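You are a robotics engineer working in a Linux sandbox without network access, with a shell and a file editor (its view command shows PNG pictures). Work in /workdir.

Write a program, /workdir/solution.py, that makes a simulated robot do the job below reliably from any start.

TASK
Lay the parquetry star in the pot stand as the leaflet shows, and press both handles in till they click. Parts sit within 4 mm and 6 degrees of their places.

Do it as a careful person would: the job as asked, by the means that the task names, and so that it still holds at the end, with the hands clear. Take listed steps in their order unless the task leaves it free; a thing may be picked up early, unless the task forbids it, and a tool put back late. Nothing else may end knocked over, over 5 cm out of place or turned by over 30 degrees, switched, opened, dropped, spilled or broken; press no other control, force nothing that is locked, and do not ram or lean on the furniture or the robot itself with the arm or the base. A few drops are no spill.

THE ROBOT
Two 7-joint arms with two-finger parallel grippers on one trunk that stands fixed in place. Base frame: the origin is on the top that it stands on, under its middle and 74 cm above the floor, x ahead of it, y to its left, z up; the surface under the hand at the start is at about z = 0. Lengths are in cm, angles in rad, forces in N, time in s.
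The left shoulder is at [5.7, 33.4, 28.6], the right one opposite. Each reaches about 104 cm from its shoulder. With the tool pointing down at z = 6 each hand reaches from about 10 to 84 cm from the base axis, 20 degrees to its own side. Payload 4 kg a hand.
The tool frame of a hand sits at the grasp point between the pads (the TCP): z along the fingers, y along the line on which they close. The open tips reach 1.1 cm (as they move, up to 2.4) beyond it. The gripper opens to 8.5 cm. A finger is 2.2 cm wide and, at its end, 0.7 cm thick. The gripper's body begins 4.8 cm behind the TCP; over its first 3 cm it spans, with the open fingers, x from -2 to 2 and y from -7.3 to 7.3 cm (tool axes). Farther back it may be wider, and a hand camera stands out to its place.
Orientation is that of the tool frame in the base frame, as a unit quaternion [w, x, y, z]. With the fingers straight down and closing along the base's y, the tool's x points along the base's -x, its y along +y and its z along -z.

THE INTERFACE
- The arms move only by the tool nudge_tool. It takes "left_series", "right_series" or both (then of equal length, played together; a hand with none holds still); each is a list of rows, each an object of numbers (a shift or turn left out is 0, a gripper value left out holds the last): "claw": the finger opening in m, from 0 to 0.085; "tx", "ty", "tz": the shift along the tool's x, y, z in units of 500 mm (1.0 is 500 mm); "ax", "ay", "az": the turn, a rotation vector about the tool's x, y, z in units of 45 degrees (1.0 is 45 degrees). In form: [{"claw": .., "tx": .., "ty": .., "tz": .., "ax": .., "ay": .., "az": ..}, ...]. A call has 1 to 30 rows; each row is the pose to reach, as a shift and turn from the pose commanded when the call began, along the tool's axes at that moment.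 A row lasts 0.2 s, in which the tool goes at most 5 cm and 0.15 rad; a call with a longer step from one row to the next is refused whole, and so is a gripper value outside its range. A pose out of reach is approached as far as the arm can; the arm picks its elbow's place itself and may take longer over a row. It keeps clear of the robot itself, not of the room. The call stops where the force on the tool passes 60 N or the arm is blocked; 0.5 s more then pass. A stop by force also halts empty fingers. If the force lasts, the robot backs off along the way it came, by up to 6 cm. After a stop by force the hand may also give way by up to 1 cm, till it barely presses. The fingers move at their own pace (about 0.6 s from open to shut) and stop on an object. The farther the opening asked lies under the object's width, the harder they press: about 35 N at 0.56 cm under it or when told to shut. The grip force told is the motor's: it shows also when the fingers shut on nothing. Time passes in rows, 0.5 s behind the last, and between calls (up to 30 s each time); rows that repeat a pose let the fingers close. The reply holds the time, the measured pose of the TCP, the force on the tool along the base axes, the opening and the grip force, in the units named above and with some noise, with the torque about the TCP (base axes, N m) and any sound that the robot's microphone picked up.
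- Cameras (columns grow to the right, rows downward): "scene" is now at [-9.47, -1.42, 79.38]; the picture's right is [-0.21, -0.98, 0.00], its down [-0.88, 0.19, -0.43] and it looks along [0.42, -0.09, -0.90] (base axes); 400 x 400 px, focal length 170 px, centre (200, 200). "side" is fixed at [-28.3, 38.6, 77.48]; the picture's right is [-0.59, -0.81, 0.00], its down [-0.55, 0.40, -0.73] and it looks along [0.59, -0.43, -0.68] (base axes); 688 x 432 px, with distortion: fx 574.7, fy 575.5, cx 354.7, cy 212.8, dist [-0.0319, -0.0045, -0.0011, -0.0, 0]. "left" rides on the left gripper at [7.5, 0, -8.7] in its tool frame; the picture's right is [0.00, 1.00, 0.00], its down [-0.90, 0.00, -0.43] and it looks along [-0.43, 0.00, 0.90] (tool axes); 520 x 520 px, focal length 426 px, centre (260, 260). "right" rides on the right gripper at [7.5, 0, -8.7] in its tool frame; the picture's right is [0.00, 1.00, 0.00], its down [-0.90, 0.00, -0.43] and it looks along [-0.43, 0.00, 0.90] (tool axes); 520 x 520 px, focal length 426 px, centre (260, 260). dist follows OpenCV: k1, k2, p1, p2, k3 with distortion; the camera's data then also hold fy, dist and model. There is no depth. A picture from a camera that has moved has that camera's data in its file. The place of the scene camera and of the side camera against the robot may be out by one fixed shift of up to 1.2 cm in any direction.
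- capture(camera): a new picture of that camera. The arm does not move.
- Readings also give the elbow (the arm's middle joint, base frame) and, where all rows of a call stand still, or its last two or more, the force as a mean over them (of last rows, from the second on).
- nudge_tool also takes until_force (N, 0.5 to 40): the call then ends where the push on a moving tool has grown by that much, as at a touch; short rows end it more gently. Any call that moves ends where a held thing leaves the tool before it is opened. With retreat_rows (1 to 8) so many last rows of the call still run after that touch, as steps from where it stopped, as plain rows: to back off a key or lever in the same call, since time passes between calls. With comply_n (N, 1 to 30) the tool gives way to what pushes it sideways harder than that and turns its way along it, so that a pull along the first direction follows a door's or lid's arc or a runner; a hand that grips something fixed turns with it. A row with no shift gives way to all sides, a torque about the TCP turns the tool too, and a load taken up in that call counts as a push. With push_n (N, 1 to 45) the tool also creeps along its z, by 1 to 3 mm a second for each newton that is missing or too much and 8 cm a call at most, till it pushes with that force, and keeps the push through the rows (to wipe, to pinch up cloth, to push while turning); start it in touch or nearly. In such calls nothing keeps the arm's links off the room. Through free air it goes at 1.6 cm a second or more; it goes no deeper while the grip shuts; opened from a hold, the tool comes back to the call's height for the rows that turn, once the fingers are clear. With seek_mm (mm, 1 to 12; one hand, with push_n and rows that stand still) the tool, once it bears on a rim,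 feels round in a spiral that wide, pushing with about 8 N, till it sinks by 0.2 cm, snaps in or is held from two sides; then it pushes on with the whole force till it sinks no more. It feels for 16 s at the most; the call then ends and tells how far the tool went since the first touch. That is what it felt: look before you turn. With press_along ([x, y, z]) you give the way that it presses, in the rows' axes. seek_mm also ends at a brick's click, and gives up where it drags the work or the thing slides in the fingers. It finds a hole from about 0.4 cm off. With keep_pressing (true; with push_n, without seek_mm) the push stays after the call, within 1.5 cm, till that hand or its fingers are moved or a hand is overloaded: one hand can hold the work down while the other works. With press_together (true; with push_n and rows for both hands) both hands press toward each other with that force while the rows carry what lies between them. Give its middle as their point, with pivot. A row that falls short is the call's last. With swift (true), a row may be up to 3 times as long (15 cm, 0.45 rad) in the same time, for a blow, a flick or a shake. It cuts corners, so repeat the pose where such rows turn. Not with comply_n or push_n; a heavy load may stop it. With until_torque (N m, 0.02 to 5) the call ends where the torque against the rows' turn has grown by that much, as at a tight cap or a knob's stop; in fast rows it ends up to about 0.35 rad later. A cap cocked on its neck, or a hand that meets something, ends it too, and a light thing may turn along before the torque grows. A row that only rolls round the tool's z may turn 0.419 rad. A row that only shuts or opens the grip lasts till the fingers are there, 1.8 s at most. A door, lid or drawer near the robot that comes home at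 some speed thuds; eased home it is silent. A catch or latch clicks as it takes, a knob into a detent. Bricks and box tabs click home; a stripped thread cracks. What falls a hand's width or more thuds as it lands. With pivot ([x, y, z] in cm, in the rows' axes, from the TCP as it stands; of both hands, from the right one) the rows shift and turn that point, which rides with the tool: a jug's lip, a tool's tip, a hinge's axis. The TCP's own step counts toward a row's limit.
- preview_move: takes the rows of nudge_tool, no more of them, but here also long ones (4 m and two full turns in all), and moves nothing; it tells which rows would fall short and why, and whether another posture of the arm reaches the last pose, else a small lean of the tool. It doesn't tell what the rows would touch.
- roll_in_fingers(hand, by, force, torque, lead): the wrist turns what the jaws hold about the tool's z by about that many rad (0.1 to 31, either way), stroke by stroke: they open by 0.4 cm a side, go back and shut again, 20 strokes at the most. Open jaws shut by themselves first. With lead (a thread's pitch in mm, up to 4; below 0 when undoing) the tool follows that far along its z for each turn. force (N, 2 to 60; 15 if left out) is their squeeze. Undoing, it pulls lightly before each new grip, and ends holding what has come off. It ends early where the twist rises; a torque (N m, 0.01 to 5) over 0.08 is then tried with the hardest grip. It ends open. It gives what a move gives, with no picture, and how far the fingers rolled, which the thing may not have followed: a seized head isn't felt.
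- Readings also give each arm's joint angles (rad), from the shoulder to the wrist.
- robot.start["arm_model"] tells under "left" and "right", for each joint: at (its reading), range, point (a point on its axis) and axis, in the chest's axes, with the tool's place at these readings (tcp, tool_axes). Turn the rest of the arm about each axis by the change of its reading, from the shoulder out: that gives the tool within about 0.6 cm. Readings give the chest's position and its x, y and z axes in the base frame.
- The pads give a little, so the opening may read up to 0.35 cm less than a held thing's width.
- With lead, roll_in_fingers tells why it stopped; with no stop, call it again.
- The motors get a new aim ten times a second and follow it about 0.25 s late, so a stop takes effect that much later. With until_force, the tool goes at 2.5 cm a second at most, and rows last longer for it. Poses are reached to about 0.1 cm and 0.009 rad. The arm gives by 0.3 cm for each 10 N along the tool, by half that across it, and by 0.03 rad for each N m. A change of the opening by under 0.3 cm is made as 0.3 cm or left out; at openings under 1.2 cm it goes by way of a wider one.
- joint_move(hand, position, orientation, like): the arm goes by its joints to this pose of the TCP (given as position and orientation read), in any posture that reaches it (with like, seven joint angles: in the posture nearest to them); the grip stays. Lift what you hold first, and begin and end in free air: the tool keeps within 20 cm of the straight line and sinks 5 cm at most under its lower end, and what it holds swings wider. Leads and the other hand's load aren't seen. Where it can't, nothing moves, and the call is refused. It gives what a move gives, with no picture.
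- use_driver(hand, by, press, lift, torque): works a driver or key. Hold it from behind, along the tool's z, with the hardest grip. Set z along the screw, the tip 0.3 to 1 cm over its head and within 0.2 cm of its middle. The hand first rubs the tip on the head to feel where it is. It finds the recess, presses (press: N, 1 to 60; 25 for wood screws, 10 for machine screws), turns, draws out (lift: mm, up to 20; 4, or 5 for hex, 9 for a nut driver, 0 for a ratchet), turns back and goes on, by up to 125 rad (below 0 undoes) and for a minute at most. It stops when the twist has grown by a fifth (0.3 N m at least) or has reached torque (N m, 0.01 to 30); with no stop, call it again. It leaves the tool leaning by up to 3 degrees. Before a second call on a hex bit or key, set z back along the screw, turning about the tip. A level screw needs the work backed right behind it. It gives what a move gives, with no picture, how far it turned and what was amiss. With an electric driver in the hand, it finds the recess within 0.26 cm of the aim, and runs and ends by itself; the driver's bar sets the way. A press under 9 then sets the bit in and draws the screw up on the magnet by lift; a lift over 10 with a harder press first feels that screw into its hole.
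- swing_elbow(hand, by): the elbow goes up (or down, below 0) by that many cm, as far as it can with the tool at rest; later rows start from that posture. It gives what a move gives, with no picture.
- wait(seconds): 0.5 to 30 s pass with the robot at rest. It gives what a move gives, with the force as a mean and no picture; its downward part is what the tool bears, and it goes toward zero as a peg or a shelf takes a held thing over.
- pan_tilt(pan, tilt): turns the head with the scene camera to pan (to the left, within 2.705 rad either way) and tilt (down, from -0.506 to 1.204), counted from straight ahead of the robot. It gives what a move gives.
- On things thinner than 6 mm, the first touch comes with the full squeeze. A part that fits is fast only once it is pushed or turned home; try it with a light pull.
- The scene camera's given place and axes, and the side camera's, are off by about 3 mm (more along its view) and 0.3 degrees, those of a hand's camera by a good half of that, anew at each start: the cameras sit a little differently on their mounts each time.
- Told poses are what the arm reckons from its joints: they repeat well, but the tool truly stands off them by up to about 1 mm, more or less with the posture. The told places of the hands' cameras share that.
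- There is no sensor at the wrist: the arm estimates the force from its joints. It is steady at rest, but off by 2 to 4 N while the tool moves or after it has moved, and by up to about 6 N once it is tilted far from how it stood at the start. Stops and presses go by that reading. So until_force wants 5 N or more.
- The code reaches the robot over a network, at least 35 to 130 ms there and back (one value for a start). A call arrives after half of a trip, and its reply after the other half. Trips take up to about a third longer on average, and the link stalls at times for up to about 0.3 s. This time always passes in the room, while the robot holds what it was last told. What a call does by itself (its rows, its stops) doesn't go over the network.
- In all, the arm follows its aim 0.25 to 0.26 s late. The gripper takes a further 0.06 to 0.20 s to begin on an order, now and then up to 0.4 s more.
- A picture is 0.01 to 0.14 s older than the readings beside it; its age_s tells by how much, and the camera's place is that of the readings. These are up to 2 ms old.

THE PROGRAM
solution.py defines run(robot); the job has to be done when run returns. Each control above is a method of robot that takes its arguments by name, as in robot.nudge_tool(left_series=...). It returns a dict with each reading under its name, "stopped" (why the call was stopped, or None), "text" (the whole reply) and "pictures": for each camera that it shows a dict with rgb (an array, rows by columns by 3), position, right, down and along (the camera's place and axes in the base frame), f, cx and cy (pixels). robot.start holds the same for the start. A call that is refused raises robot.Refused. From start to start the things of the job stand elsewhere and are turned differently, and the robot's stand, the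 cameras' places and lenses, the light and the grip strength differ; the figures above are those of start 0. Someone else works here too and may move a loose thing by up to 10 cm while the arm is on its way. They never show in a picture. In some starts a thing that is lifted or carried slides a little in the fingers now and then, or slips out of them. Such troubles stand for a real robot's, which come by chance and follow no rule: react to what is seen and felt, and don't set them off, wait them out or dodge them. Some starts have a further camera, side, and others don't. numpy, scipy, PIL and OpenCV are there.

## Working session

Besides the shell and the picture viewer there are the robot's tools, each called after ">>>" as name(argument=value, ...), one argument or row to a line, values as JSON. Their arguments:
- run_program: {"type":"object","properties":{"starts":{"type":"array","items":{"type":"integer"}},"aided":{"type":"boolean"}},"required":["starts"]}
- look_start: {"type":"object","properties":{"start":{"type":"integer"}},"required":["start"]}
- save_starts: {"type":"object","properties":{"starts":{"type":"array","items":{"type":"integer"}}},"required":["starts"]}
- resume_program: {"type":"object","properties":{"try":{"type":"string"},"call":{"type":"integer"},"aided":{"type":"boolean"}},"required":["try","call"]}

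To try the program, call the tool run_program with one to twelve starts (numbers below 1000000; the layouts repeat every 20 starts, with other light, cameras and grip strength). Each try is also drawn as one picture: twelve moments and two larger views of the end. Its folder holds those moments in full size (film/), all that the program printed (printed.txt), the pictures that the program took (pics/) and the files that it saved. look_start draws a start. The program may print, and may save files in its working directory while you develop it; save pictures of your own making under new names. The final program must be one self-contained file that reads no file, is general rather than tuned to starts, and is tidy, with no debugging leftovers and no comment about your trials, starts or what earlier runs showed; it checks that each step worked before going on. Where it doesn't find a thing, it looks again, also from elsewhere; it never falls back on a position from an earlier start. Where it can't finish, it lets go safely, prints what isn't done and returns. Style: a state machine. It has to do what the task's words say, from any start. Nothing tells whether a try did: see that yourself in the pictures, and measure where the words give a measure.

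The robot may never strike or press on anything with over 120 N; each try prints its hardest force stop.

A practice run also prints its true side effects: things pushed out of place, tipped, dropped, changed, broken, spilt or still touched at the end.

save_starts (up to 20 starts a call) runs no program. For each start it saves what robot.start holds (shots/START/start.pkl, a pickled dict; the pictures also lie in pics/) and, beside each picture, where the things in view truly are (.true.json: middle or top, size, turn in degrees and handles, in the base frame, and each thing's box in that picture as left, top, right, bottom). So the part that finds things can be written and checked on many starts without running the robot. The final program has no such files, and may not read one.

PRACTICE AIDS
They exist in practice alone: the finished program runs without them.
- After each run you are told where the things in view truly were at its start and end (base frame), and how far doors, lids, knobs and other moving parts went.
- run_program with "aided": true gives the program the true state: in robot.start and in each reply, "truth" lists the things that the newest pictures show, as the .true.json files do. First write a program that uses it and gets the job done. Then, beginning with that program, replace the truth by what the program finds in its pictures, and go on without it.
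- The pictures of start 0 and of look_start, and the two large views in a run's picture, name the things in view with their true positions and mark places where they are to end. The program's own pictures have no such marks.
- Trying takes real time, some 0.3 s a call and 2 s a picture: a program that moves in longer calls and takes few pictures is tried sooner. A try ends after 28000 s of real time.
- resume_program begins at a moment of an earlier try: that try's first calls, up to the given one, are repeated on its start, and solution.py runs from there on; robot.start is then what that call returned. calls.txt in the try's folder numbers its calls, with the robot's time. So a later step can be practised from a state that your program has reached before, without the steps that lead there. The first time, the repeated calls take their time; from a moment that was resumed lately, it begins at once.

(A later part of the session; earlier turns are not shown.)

```bash
cd /workdir && mkdir -p v && python3 -c "
import pickle,cv2,numpy as np
ims=[]
for s in range(20):
    d=pickle.load(open(f'shots/{s}/start.pkl','rb'))
    p=d['pictures']
    print(s,list(p),[ (k,p[k]['rgb'].shape, p[k]['f']) for k in p], p['scene']['position'])
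    if 'side' in p: ims.append(cv2.resize(p['side']['rgb'],(688,432)))
for k in range(0,len(ims),6):
    g=ims[k:k+6]
    while len(g)<6: g.append(np.zeros_like(ims[0]))
    m=np.vstack([np.hstack(g[i:i+2]) for i in (0,2,4)])
    cv2.imwrite(f'v/side{k//6}.png',m[...,::-1])
"
```

```text
0 ['scene', 'right', 'left', 'side'] [('scene', (400, 400, 3), 169.8), ('right', (520, 520, 3), 426.3), ('left', (520, 520, 3), 426.3), ('side', (432, 688, 3), 574.7)] [-9.47 -1.42 79.38]
1 ['scene', 'right', 'left', 'side'] [('scene', (400, 400, 3), 153.5), ('right', (520, 520, 3), 426.3), ('left', (520, 520, 3), 426.3), ('side', (432, 688, 3), 435.6)] [-9.15 -0.55 79.54]
2 ['scene', 'right', 'left', 'side'] [('scene', (400, 400, 3), 176.1), ('right', (520, 520, 3), 426.3), ('left', (520, 520, 3), 426.3), ('side', (432, 688, 3), 459.8)] [-10.    -0.63  78.88]
3 ['scene', 'right', 'left', 'side'] [('scene', (400, 400, 3), 153.5), ('right', (520, 520, 3), 426.3), ('left', (520, 520, 3), 426.3), ('side', (432, 688, 3), 564.1)] [-8.99 -1.19 79.74]
4 ['scene', 'right', 'left', 'side'] [('scene', (400, 400, 3), 156.3), ('right', (520, 520, 3), 426.3), ('left', (520, 520, 3), 426.3), ('side', (432, 688, 3), 574.7)] [-9.06 -1.43 79.73]
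5 ['scene', 'right', 'left', 'side'] [('scene', (400, 400, 3), 157.2), ('right', (520, 520, 3), 426.3), ('left', (520, 520, 3), 426.3), ('side', (432, 688, 3), 574.7)] [-9.190e+00  4.000e-02  7.949e+01]
6 ['scene', 'right', 'left', 'side'] [('scene', (400, 400, 3), 168.0), ('right', (520, 520, 3), 426.3), ('left', (520, 520, 3), 426.3), ('side', (432, 688, 3), 574.7)] [-10.05  -1.01  78.88]
7 ['scene', 'right', 'left', 'side'] [('scene', (400, 400, 3), 204.7), ('right', (520, 520, 3), 426.3), ('left', (520, 520, 3), 426.3), ('side', (432, 688, 3), 574.7)] [-9.42 -1.1  79.37]
8 ['scene', 'right', 'left', 'side'] [('scene', (400, 400, 3), 151.6), ('right', (520, 520, 3), 426.3), ('left', (520, 520, 3), 426.3), ('side', (432, 688, 3), 574.7)] [-8.99  0.22 79.67]
9 ['scene', 'right', 'left', 'side'] [('scene', (400, 400, 3), 155.8), ('right', (520, 520, 3), 426.3), ('left', (520, 520, 3), 426.3), ('side', (432, 688, 3), 484.9)] [-9.06  0.82 79.64]
10 ['scene', 'right', 'left', 'side'] [('scene', (400, 400, 3), 177.6), ('right', (520, 520, 3), 426.3), ('left', (520, 520, 3), 426.3), ('side', (432, 688, 3), 574.7)] [-9.32 -1.33 79.49]
11 ['scene', 'right', 'left', 'side'] [('scene', (400, 400, 3), 183.7), ('right', (520, 520, 3), 426.3), ('left', (520, 520, 3), 426.3), ('side', (432, 688, 3), 552.2)] [-9.99  0.35 78.88]
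12 ['scene', 'right', 'left', 'side'] [('scene', (400, 400, 3), 164.0), ('right', (520, 520, 3), 426.3), ('left', (520, 520, 3), 426.3), ('side', (432, 688, 3), 574.7)] [-9.99 -0.41 78.88]
13 ['scene', 'right', 'left', 'side'] [('scene', (400, 400, 3), 167.9), ('right', (520, 520, 3), 426.3), ('left', (520, 520, 3), 426.3), ('side', (432, 688, 3), 473.1)] [-8.65 -1.29 80.09]
14 ['scene', 'right', 'left', 'side'] [('scene', (400, 400, 3), 172.5), ('right', (520, 520, 3), 426.3), ('left', (520, 520, 3), 426.3), ('side', (432, 688, 3), 574.7)] [-9.92 -0.91 78.96]
15 ['scene', 'right', 'left', 'side'] [('scene', (400, 400, 3), 205.1), ('right', (520, 520, 3), 426.3), ('left', (520, 520, 3), 426.3), ('side', (432, 688, 3), 568.7)] [-9.42 -1.34 79.4 ]
16 ['scene', 'right', 'left', 'side'] [('scene', (400, 400, 3), 185.3), ('right', (520, 520, 3), 426.3), ('left', (520, 520, 3), 426.3), ('side', (432, 688, 3), 574.7)] [-9.09 -0.13 79.58]
17 ['scene', 'right', 'left', 'side'] [('scene', (400, 400, 3), 194.9), ('right', (520, 520, 3), 426.3), ('left', (520, 520, 3), 426.3), ('side', (432, 688, 3), 435.8)] [-9.01  0.26 79.65]
18 ['scene', 'right', 'left', 'side'] [('scene', (400, 400, 3), 177.8), ('right', (520, 520, 3), 426.3), ('left', (520, 520, 3), 426.3), ('side', (432, 688, 3), 449.3)] [-10.1   -1.24  78.88]
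19 ['scene', 'right', 'left', 'side'] [('scene', (400, 400, 3), 166.1), ('right', (520, 520, 3), 426.3), ('left', (520, 520, 3), 426.3), ('side', (432, 688, 3), 574.7)] [-7.81 -0.37 80.92]
```

View /workdir/v/side0.png

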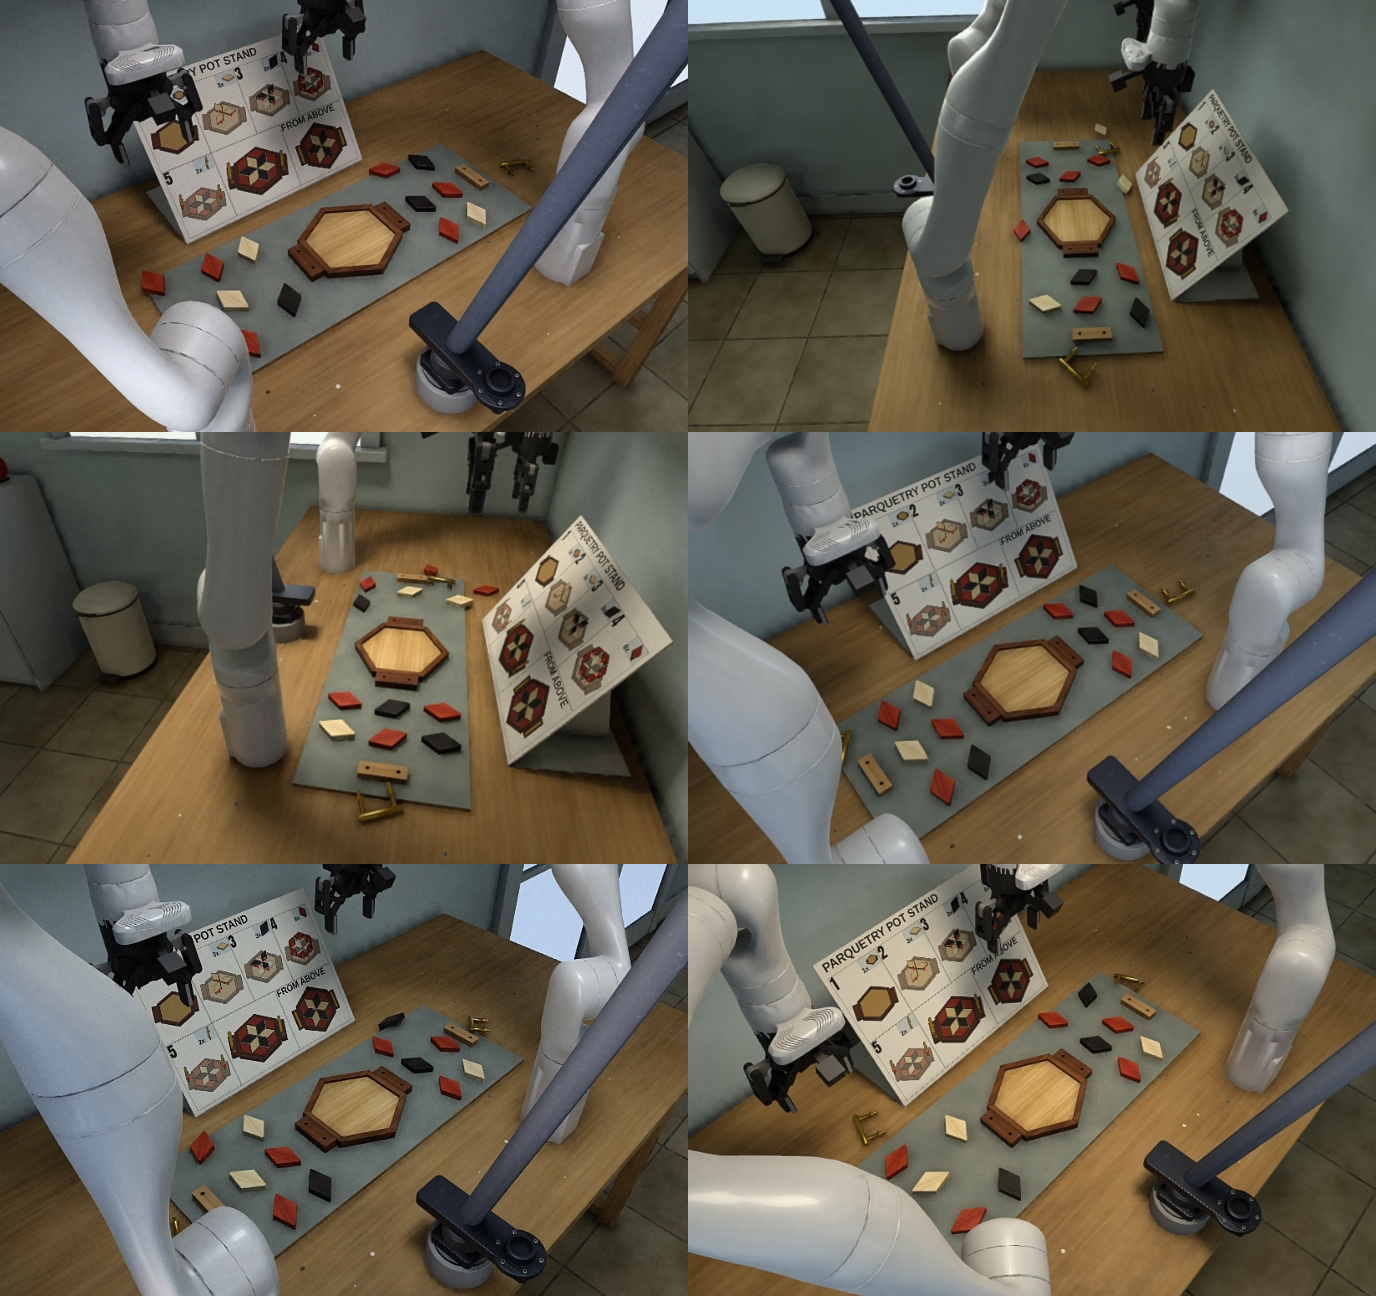

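View /workdir/v/side2.png

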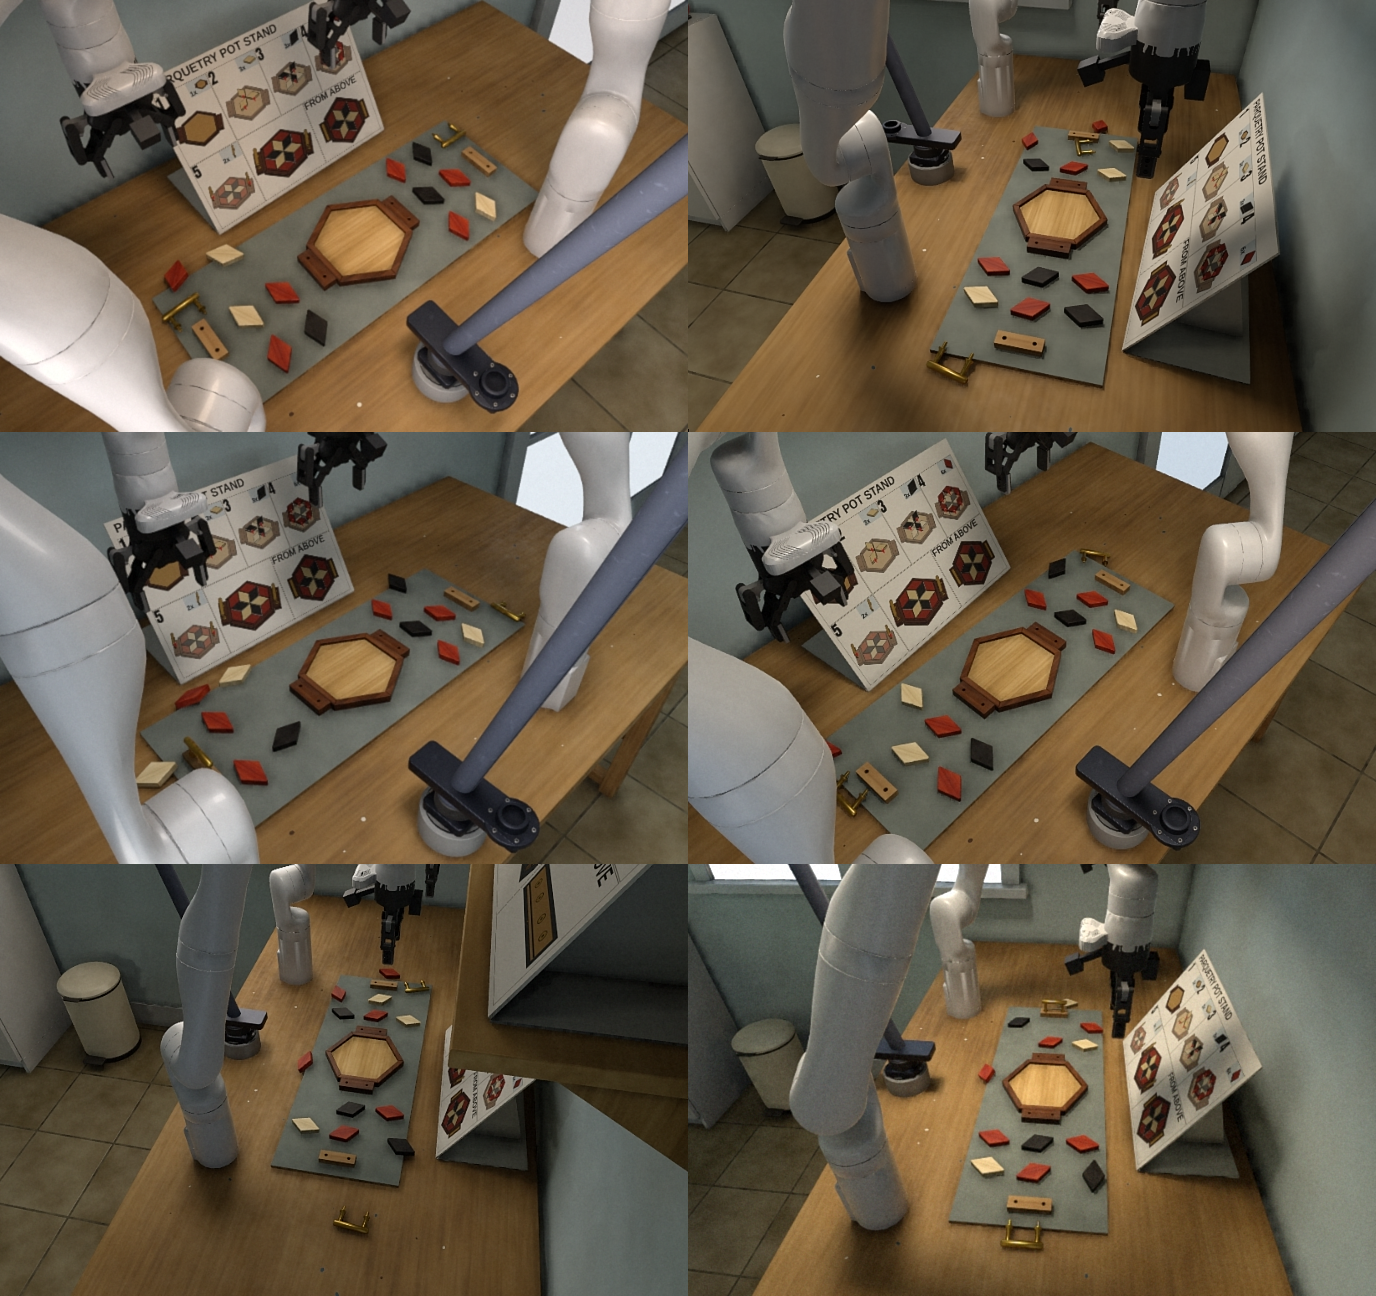

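>>> look_start(
  start=16,
)

```text
time_s: 0.0
left_position: [42.25, 39.47, 28.99]
left_orientation: [0.002, 0.001, 1.0, 0.0]
left_force: [0.0, 0.0, 0.0]
left_wrist_torque: [0.0, 0.0, 0.0]
left_width: 8.53
left_grip_force: 0.1
left_joint angles: [0.829, 0.344, 1.353, 1.759, -0.347, 1.316, -2.541]
left_elbow: [16.7, 22.8, 68.0]
right_position: [37.58, -1.94, 35.24]
right_orientation: [0.0, 0.0, 1.0, 0.0]
right_force: [0.0, 0.0, 0.0]
right_wrist_torque: [0.0, 0.0, 0.0]
right_width: 8.53
right_grip_force: 0.1
right_joint angles: [0.761, 0.314, -0.019, 1.335, 0.007, 1.494, 2.361]
right_elbow: [15.8, -24.51, 68.6]
chest position: [-0.01, 0.02, 28.57]
chest axes: [[1.0, 0.0, 0.0], [0.0, 1.0, 0.0], [0.0, 0.0, 1.0]]
head pan, tilt: [-0.019, 1.093]
pictures: runs/002_start16/pics/000_scene.png, runs/002_start16/pics/000_right.png, runs/002_start16/pics/000_left.png, runs/002_start16/pics/000_side.png
```

```bash
cd /workdir && python3 -c "
import pickle,cv2,numpy as np
ims=[]
for s in (9,16):
    d=pickle.load(open(f'shots/{s}/start.pkl','rb'))
    p=d['pictures']
    ims.append(np.hstack([cv2.resize(p['scene']['rgb'],(520,520),interpolation=cv2.INTER_CUBIC),p['right']['rgb'],p['left']['rgb']]))
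    print(p['side'])if 0 else print({k:v for k,v in p['side'].items() if k!='rgb'})
cv2.imwrite('v/a.png',np.vstack(ims)[...,::-1])
"; cat shots/16/pics/000_side.true.json | tr '}' '\n' | grep -v diamond
```

```text
{'position': array([ 41.19, -64.98,  65.37]), 'right': array([0.9789, 0.2043, 0.    ]), 'down': array([ 0.1355, -0.6493, -0.7483]), 'along': array([-0.1529,  0.7326, -0.6633]), 'f': 484.9, 'cx': 354.7, 'cy': 212.8, 'fy': 485.6, 'dist': array([-0.0319, -0.0045, -0.0011, -0.    ,  0.    ]), 'model': 'radial', 'age_s': 0.073}
{'position': array([  48.97, -101.63,   98.49]), 'right': array([0.9815, 0.1916, 0.    ]), 'down': array([ 0.135 , -0.6916, -0.7096]), 'along': array([-0.1359,  0.6964, -0.7046]), 'f': 574.7, 'cx': 354.7, 'cy': 212.8, 'fy': 575.5, 'dist': array([-0.0319, -0.0045, -0.0011, -0.    ,  0.    ]), 'model': 'radial', 'age_s': 0.077}
, {"name": "bar handle", "centre": [40.9, 32.5, 1.5], "size": [1.3, 7.0, 4.6], "yaw": -68.0, "tilt": 91, "foot_top_z": [0.8, 2.2], "box": [404, 116, 429, 129]
, {"name": "bar handle", "centre": [37.9, -44.1, 0.6], "size": [1.3, 7.0, 4.6], "yaw": -95.0, "tilt": 91, "foot_top_z": [-0.1, 1.3], "box": [333, 342, 370, 370]
, {"name": "pot stand", "centre": [32.0, 0.0, 1.8], "size": [22.3, 19.6, 1.7], "yaw": -90.0, "tilt": 0, "foot_top_z": [0.9, 2.6], "box": [325, 162, 404, 231]
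, {"name": "parquetry project board", "centre": [32.0, 0.0, 1.2], "size": [70.0, 27.0, 2.3], "yaw": -90.0, "tilt": 0, "foot_top_z": [0.0, 2.3], "box": [270, 110, 433, 324]
]
```

View /workdir/v/a.png

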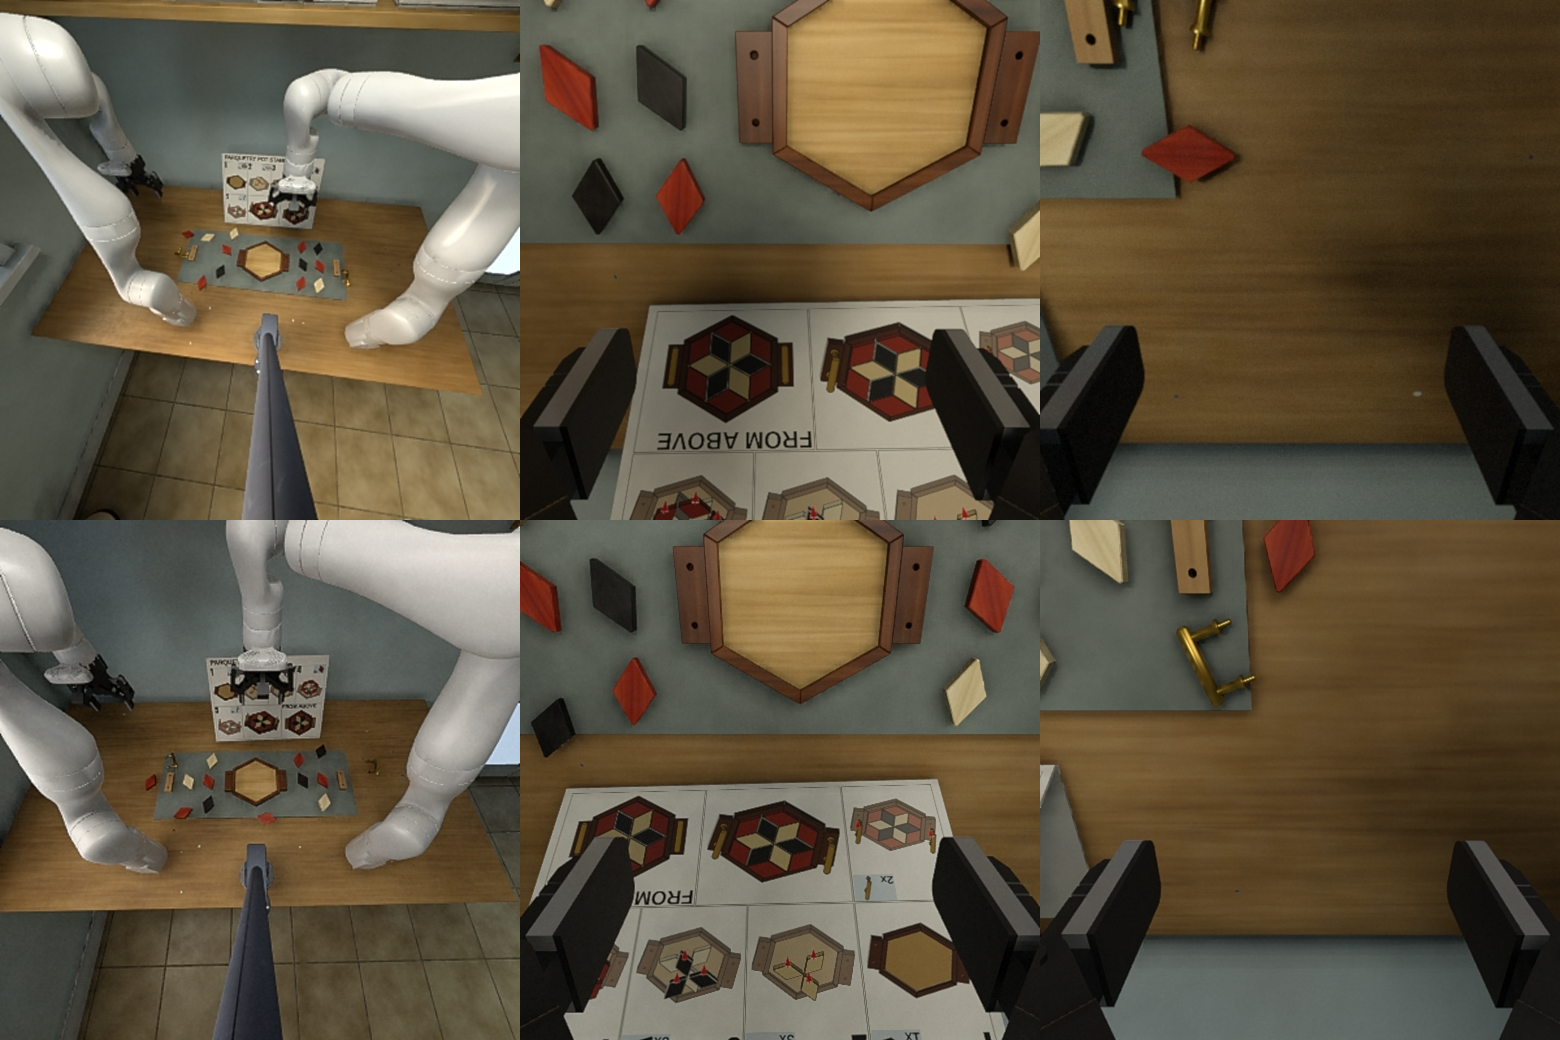

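```bash
cd /workdir && python3 -c "
import pickle,cv2,numpy as np
ims=[]
for s in range(20):
    d=pickle.load(open(f'shots/{s}/start.pkl','rb'))
    p=d['pictures']
    im=p['right']['rgb'][::-1,::-1].copy()
    im=cv2.resize(im,(390,390),interpolation=cv2.INTER_AREA)
    cv2.putText(im,str(s),(5,20),0,0.7,(0,255,255),2)
    ims.append(im)
cv2.imwrite('v/a.png',np.vstack([np.hstack(ims[i:i+5]) for i in range(0,20,5)])[...,::-1])
"
```

```text
(no output)
```

View /workdir/v/a.png

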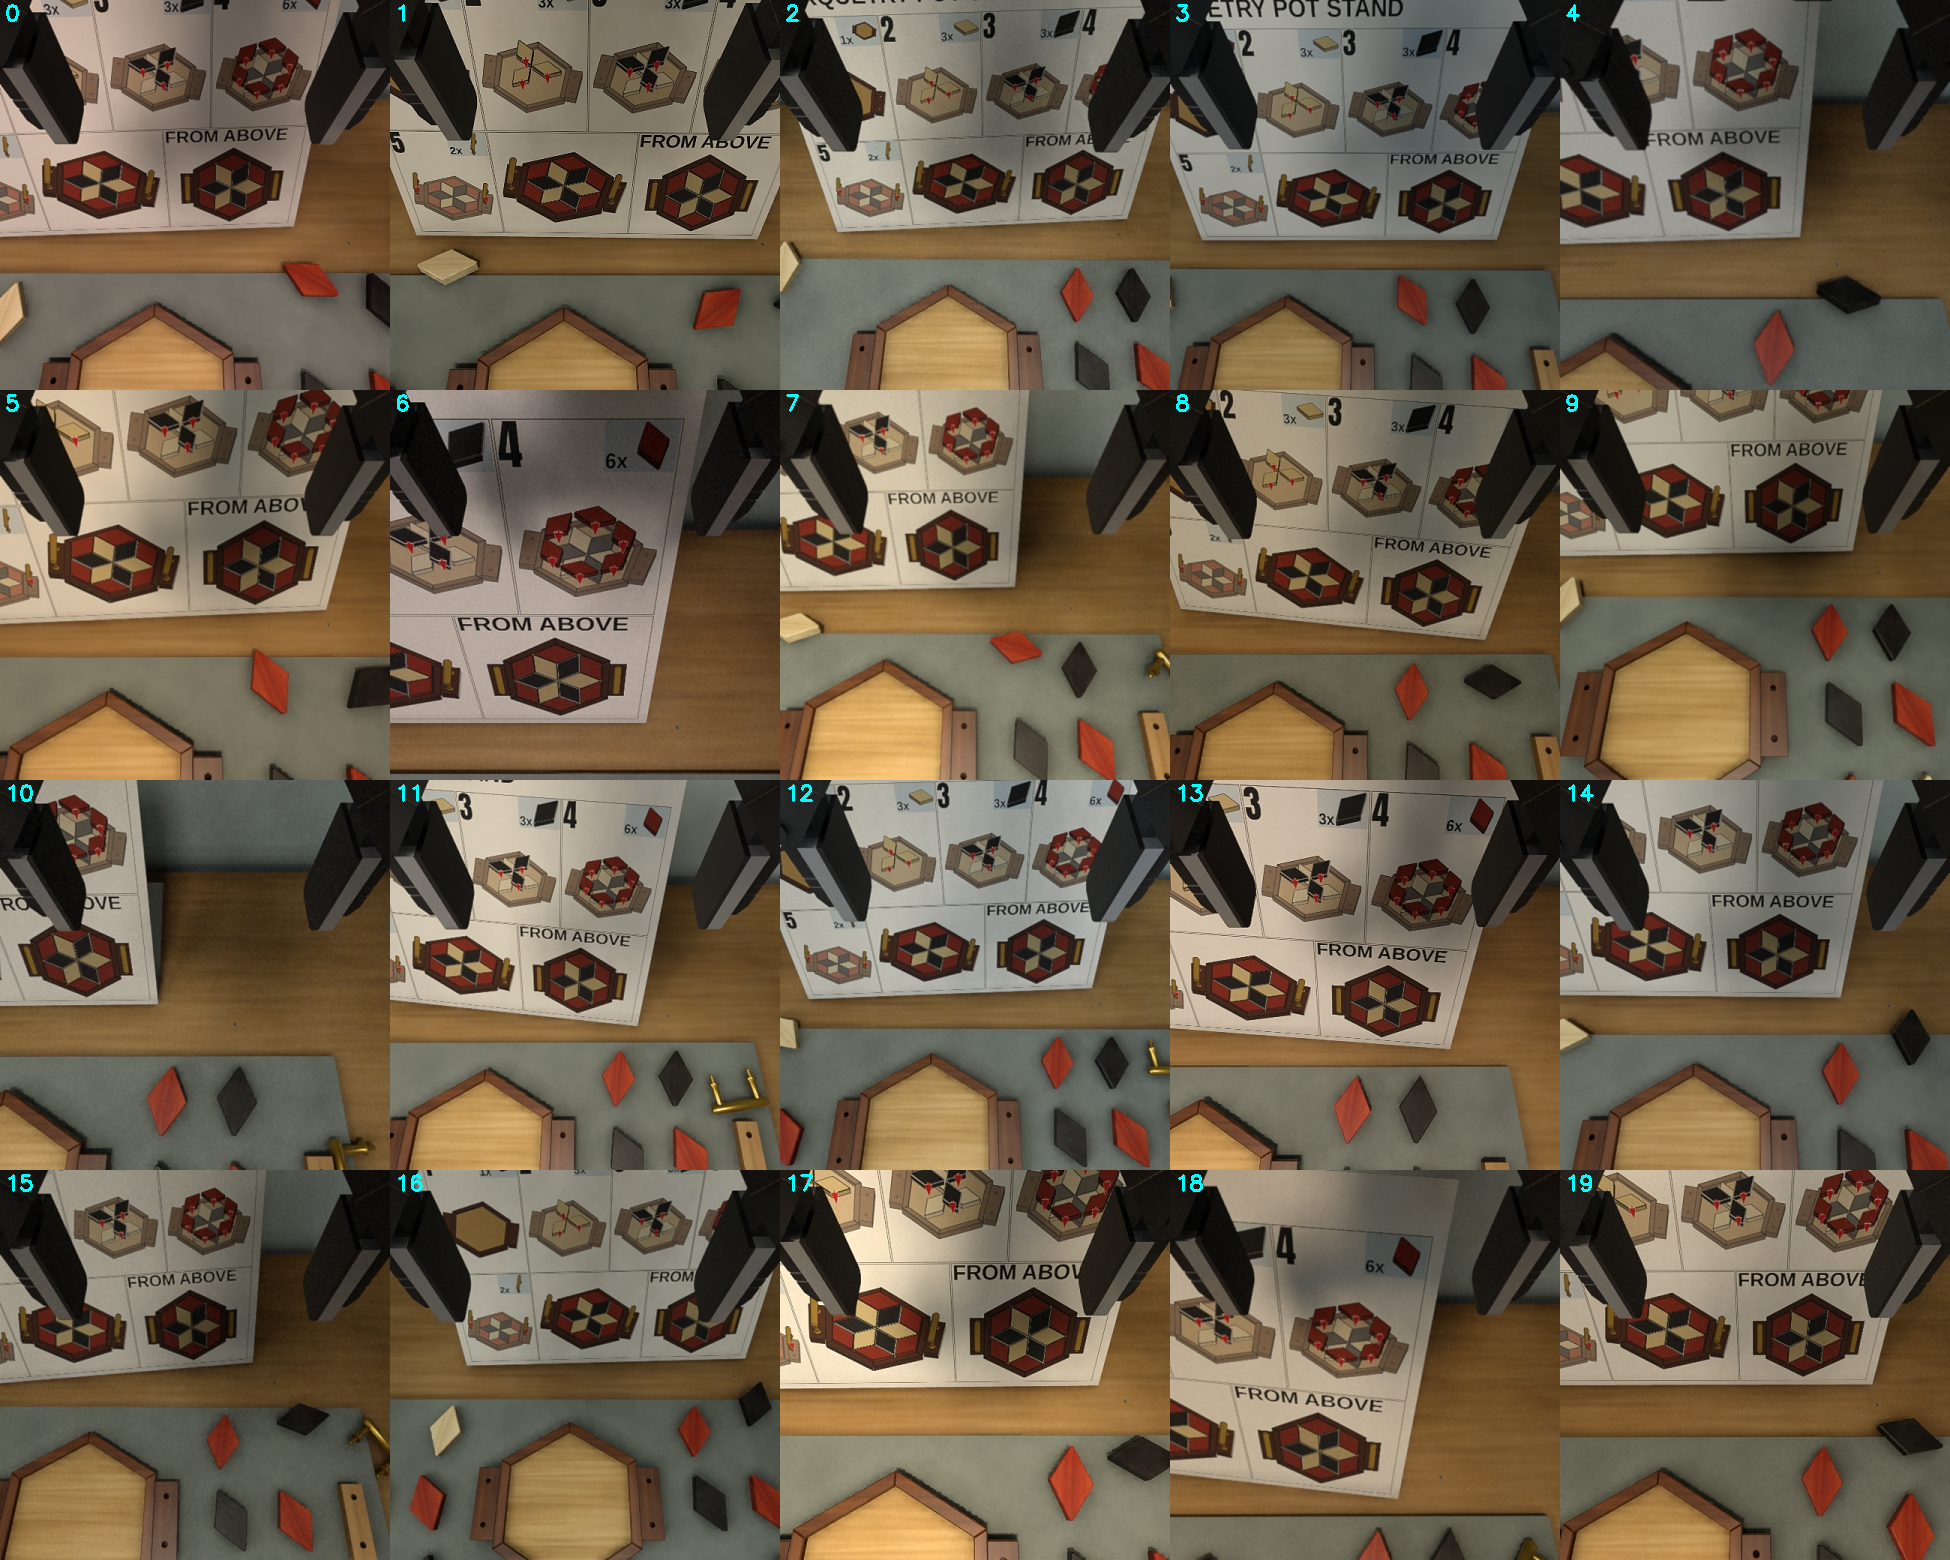

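```bash
cd /workdir && cat > base.py <<'EOF'
import numpy as np, cv2, time, pickle
from scipy.spatial.transform import Rotation as Rot

def quat_to_mat(q): return Rot.from_quat([q[1],q[2],q[3],q[0]]).as_matrix()
def mat_to_quat(R):
    q=Rot.from_matrix(R).as_quat(); return [float(q[3]),float(q[0]),float(q[1]),float(q[2])]
def rz(a): return Rot.from_rotvec([0,0,a]).as_matrix()
DOWN=np.array([[-1.,0,0],[0,1,0],[0,0,-1]])
class Arm:
    def __init__(s,robot,name):
        s.r=robot; s.n=name; s.read(robot.start); s.cp=s.p.copy(); s.cR=s.R.copy()
    def read(s,d):
        s.d=d; s.p=np.array(d[s.n+'_position']); s.R=quat_to_mat(d[s.n+'_orientation']); s.w=d[s.n+'_width']; s.f=np.array(d[s.n+'_force']); s.q=np.array(d[s.n+'_joint angles'])
    def rows(s,p,R,step=4.0,rstep=0.13,claw=None):
        d=s.cR.T@(np.array(p,float)-s.cp); rv=Rot.from_matrix(s.cR.T@R).as_rotvec()
        n=int(max(1,np.ceil(np.linalg.norm(d)/step),np.ceil(np.linalg.norm(rv)/rstep)))
        out=[]
        for i in range(1,n+1):
            a=d*i/n/50; b=rv*i/n/(np.pi/4)
            row=dict(tx=a[0],ty=a[1],tz=a[2],ax=b[0],ay=b[1],az=b[2]); row={k:float(v) for k,v in row.items()}
            if claw is not None: row['claw']=claw/100
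            out.append(row)
        return out
    def go(s,p,R=None,step=4.0,claw=None,hold=0,**kw):
        if R is None: R=s.cR
        rows=s.rows(p,R,step,claw=claw); rows+= [rows[-1]]*hold
        d=s.r.nudge_tool(**{s.n+'_series':rows},**kw); s.read(d)
        if d['stopped']: s.cp=s.p.copy(); s.cR=s.R.copy()
        else: s.cp=np.array(p,float); s.cR=R
        print(s.n,'go',np.round(p,2),'->',s.p,'rot err',np.round(Rot.from_matrix(s.R@R.T).as_rotvec(),4),'w',s.w,'f',s.f,'q',s.q,'t',d['time_s'],d['stopped'],list(d.get('pictures',{})))
        return d
EOF
cat base.py > solution.py; cat >> solution.py <<'EOF'
def run(robot):
    R=Arm(robot,'right'); L=Arm(robot,'left')
    print([m for m in dir(robot) if not m.startswith('_')])
    d=R.go([30,-5,25],DOWN); print(d['text']); print(d.keys())
    d=robot.capture(camera='right'); print(d['text']); print(d.keys())
    R.go([32,-5,14],DOWN); robot.capture(camera='right')
    R.go([32,-14,8],DOWN); robot.capture(camera='right')
    R.go([32,-22,7],DOWN); robot.capture(camera='right')
    R.go([29,-47.8,12],DOWN); 
    R.go([29,-47.8,6],DOWN); robot.capture(camera='right')
    R.go([32,-36,9],DOWN); robot.capture(camera='right')
    print(robot.preview_move(right_series=R.rows([32,-36,20],rz(1.5)@DOWN))['text'])
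    print(robot.preview_move(right_series=R.rows([32,-36,20],rz(-1.5)@DOWN))['text'])
    R.go([32,-36,20],DOWN)
    R.go([30,-5,20],DOWN)
    for w in (8.5,7.0,5.5,4.5,3.6,2.5,1.3,0):
        R.go([32,-5,6],DOWN,claw=w,hold=3)
        robot.capture(camera='right')
        R.go([32,-5,4.6],DOWN)
        d=R.go([32,-5,1.5],DOWN,step=0.15,until_force=6); print(d['text'])
        d=robot.wait(seconds=0.5); print(d['right_position'],d['right_force'])
        R.go([32,-5,6],DOWN)
EOF
```

```text
(no output)
```

>>> run_program(
  starts=[0],
)

```text
start 0: the program ran to its end; ended at 66 s after 65 calls; force stops 0; side effects: none; picture: runs/003_start0/film.png
truly, at the start (base frame, cm): cream diamond middle [32.0, 19.3, 1.6], turned 24.0 degrees; black diamond middle [26.6, 11.5, 1.6], turned -18.0 degrees; cream diamond middle [23.2, -28.7, 1.6], turned -14.0 degrees; black diamond middle [32.0, -22.1, 1.6], turned 24.0 degrees; cream diamond middle [40.8, 11.5, 1.6], turned -8.0 degrees; black diamond middle [42.0, -31.0, 1.6], turned -164.0 degrees; red diamond middle [43.5, 28.6, 1.6], turned -171.0 degrees; red diamond middle [23.2, 21.4, 1.6], turned -170.0 degrees; red diamond middle [40.8, 18.7, 1.6], turned -8.0 degrees; red diamond middle [23.2, -21.5, 1.6], turned -14.0 degrees; red diamond middle [44.5, -22.9, 1.6], turned -121.0 degrees; red diamond middle [32.0, -29.3, 1.6], turned 24.0 degrees; bar handle middle [32.1, 31.8, 1.2], turned 111.0 degrees; bar handle middle [29.3, -47.8, 0.6], turned -20.0 degrees; parquetry leaflet middle [60.4, -0.9, 13.3], turned -88.0 degrees; pot stand middle [32.0, -5.0, 1.8], turned -90.0 degrees
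truly, at the end (base frame, cm): cream diamond middle [32.0, 19.3, 1.6], turned 24.0 degrees; black diamond middle [26.6, 11.5, 1.6], turned -18.0 degrees; cream diamond middle [23.2, -28.7, 1.6], turned -14.0 degrees; black diamond middle [32.0, -22.1, 1.6], turned 24.0 degrees; cream diamond middle [40.8, 11.5, 1.6], turned -8.0 degrees; black diamond middle [42.0, -31.0, 1.6], turned -164.0 degrees; red diamond middle [43.5, 28.6, 1.6], turned -171.0 degrees; red diamond middle [23.2, 21.4, 1.6], turned -170.0 degrees; red diamond middle [40.8, 18.7, 1.6], turned -8.0 degrees; red diamond middle [23.2, -21.5, 1.6], turned -14.0 degrees; red diamond middle [44.5, -22.9, 1.6], turned -121.0 degrees; red diamond middle [32.0, -29.3, 1.6], turned 24.0 degrees; bar handle middle [32.2, 31.8, 1.2], turned 111.0 degrees; bar handle middle [29.3, -47.8, 0.6], turned -20.0 degrees; pot stand middle [32.0, -5.0, 1.8], turned -90.0 degrees; parquetry project board middle [32.0, -5.0, 1.2], turned -90.0 degrees
.33
right_grip_force: 0.0
right_joint angles: [0.333, 0.742, -0.714, 2.046, 0.812, 0.66, 1.545]
right_elbow: [32.81, -24.49, 59.9]
right joints allow a turn about the tool's z of: [6.283, -1.92]
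chest position: [-0.0, 0.0, 28.59]
chest axes: [[1.0, 0.0, 0.0], [0.0, 1.0, 0.0], [0.0, 0.0, 1.0]]
head pan, tilt: [-0.215, 1.121]
stopped in row 4 (right hand): the force on the tool changed by as much as was asked; the commanded pose now lies on the row's line, as far along as the tool got
[31.92, -4.96, 4.34] [-0.8, 0.5, 2.0]
right go [32 -5  6] -> [31.98 -5.08  5.99] rot err [0.    0.004 0.   ] w 1.33 f [-0.9  1.8  0.5] q [ 0.293  0.716 -0.759  2.033  0.766  0.702  1.592] t 60.5 None []
right go [32 -5  6] -> [31.98 -5.08  5.99] rot err [0.    0.004 0.   ] w 0.0 f [-1.   1.6  0.5] q [ 0.293  0.716 -0.759  2.033  0.766  0.702  1.592] t 62.1 None []
right go [32.  -5.   4.6] -> [32.06 -5.05  4.56] rot err [0.    0.004 0.   ] w 0.0 f [0.2 1.2 1.6] q [ 0.316  0.742 -0.726  2.04   0.799  0.668  1.564] t 62.9 None []
right go [32.  -5.   1.5] -> [32.05 -5.05  4.3 ] rot err [0.    0.004 0.   ] w 0.0 f [0.  1.1 2.1] q [ 0.321  0.745 -0.719  2.044  0.806  0.661  1.559] t 64.5 stopped in row 5 (right hand): the force on the tool changed by as much as was asked; the commanded pose now lies on the row's line, as far along as the tool got []
time_s: 64.5
left_position: [40.07, 22.53, 30.18]
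left_orientation: [0.001, 0.0, 1.0, 0.0]
left_force: [0.0, 0.3, -0.1]
left_wrist_torque: [-0.04, 0.02, 0.02]
left_width: 8.52
left_grip_force: 0.1
left_joint angles: [-0.702, 0.515, -1.506, 1.707, 0.522, 1.421, 2.262]
left_elbow: [20.72, 46.9, 65.49]
right_position: [32.05, -5.05, 4.3]
right_orientation: [-0.002, 0.0, 1.0, 0.0]
right_force: [0.0, 1.1, 2.1]
right_wrist_torque: [-0.16, 0.21, -0.09]
right_width: 0.0
right_grip_force: 26.3
right_joint angles: [0.321, 0.745, -0.719, 2.044, 0.806, 0.661, 1.559]
right_elbow: [33.0, -24.8, 59.8]
right joints allow a turn about the tool's z of: [6.283, -1.92]
chest position: [-0.0, 0.0, 28.59]
chest axes: [[1.0, 0.0, 0.0], [0.0, 1.0, 0.0], [0.0, 0.0, 1.0]]
head pan, tilt: [-0.215, 1.121]
stopped in row 5 (right hand): the force on the tool changed by as much as was asked; the commanded pose now lies on the row's line, as far along as the tool got
[32.05, -5.05, 4.3] [0.4, 1.3, 2.0]
right go [32 -5  6] -> [32.01 -5.05  6.07] rot err [ 0.    -0.006  0.   ] w 0.0 f [ 0.9  1.1 -0.2] q [ 0.304  0.71  -0.754  2.037  0.773  0.7    1.58 ] t 66.3 None []
```

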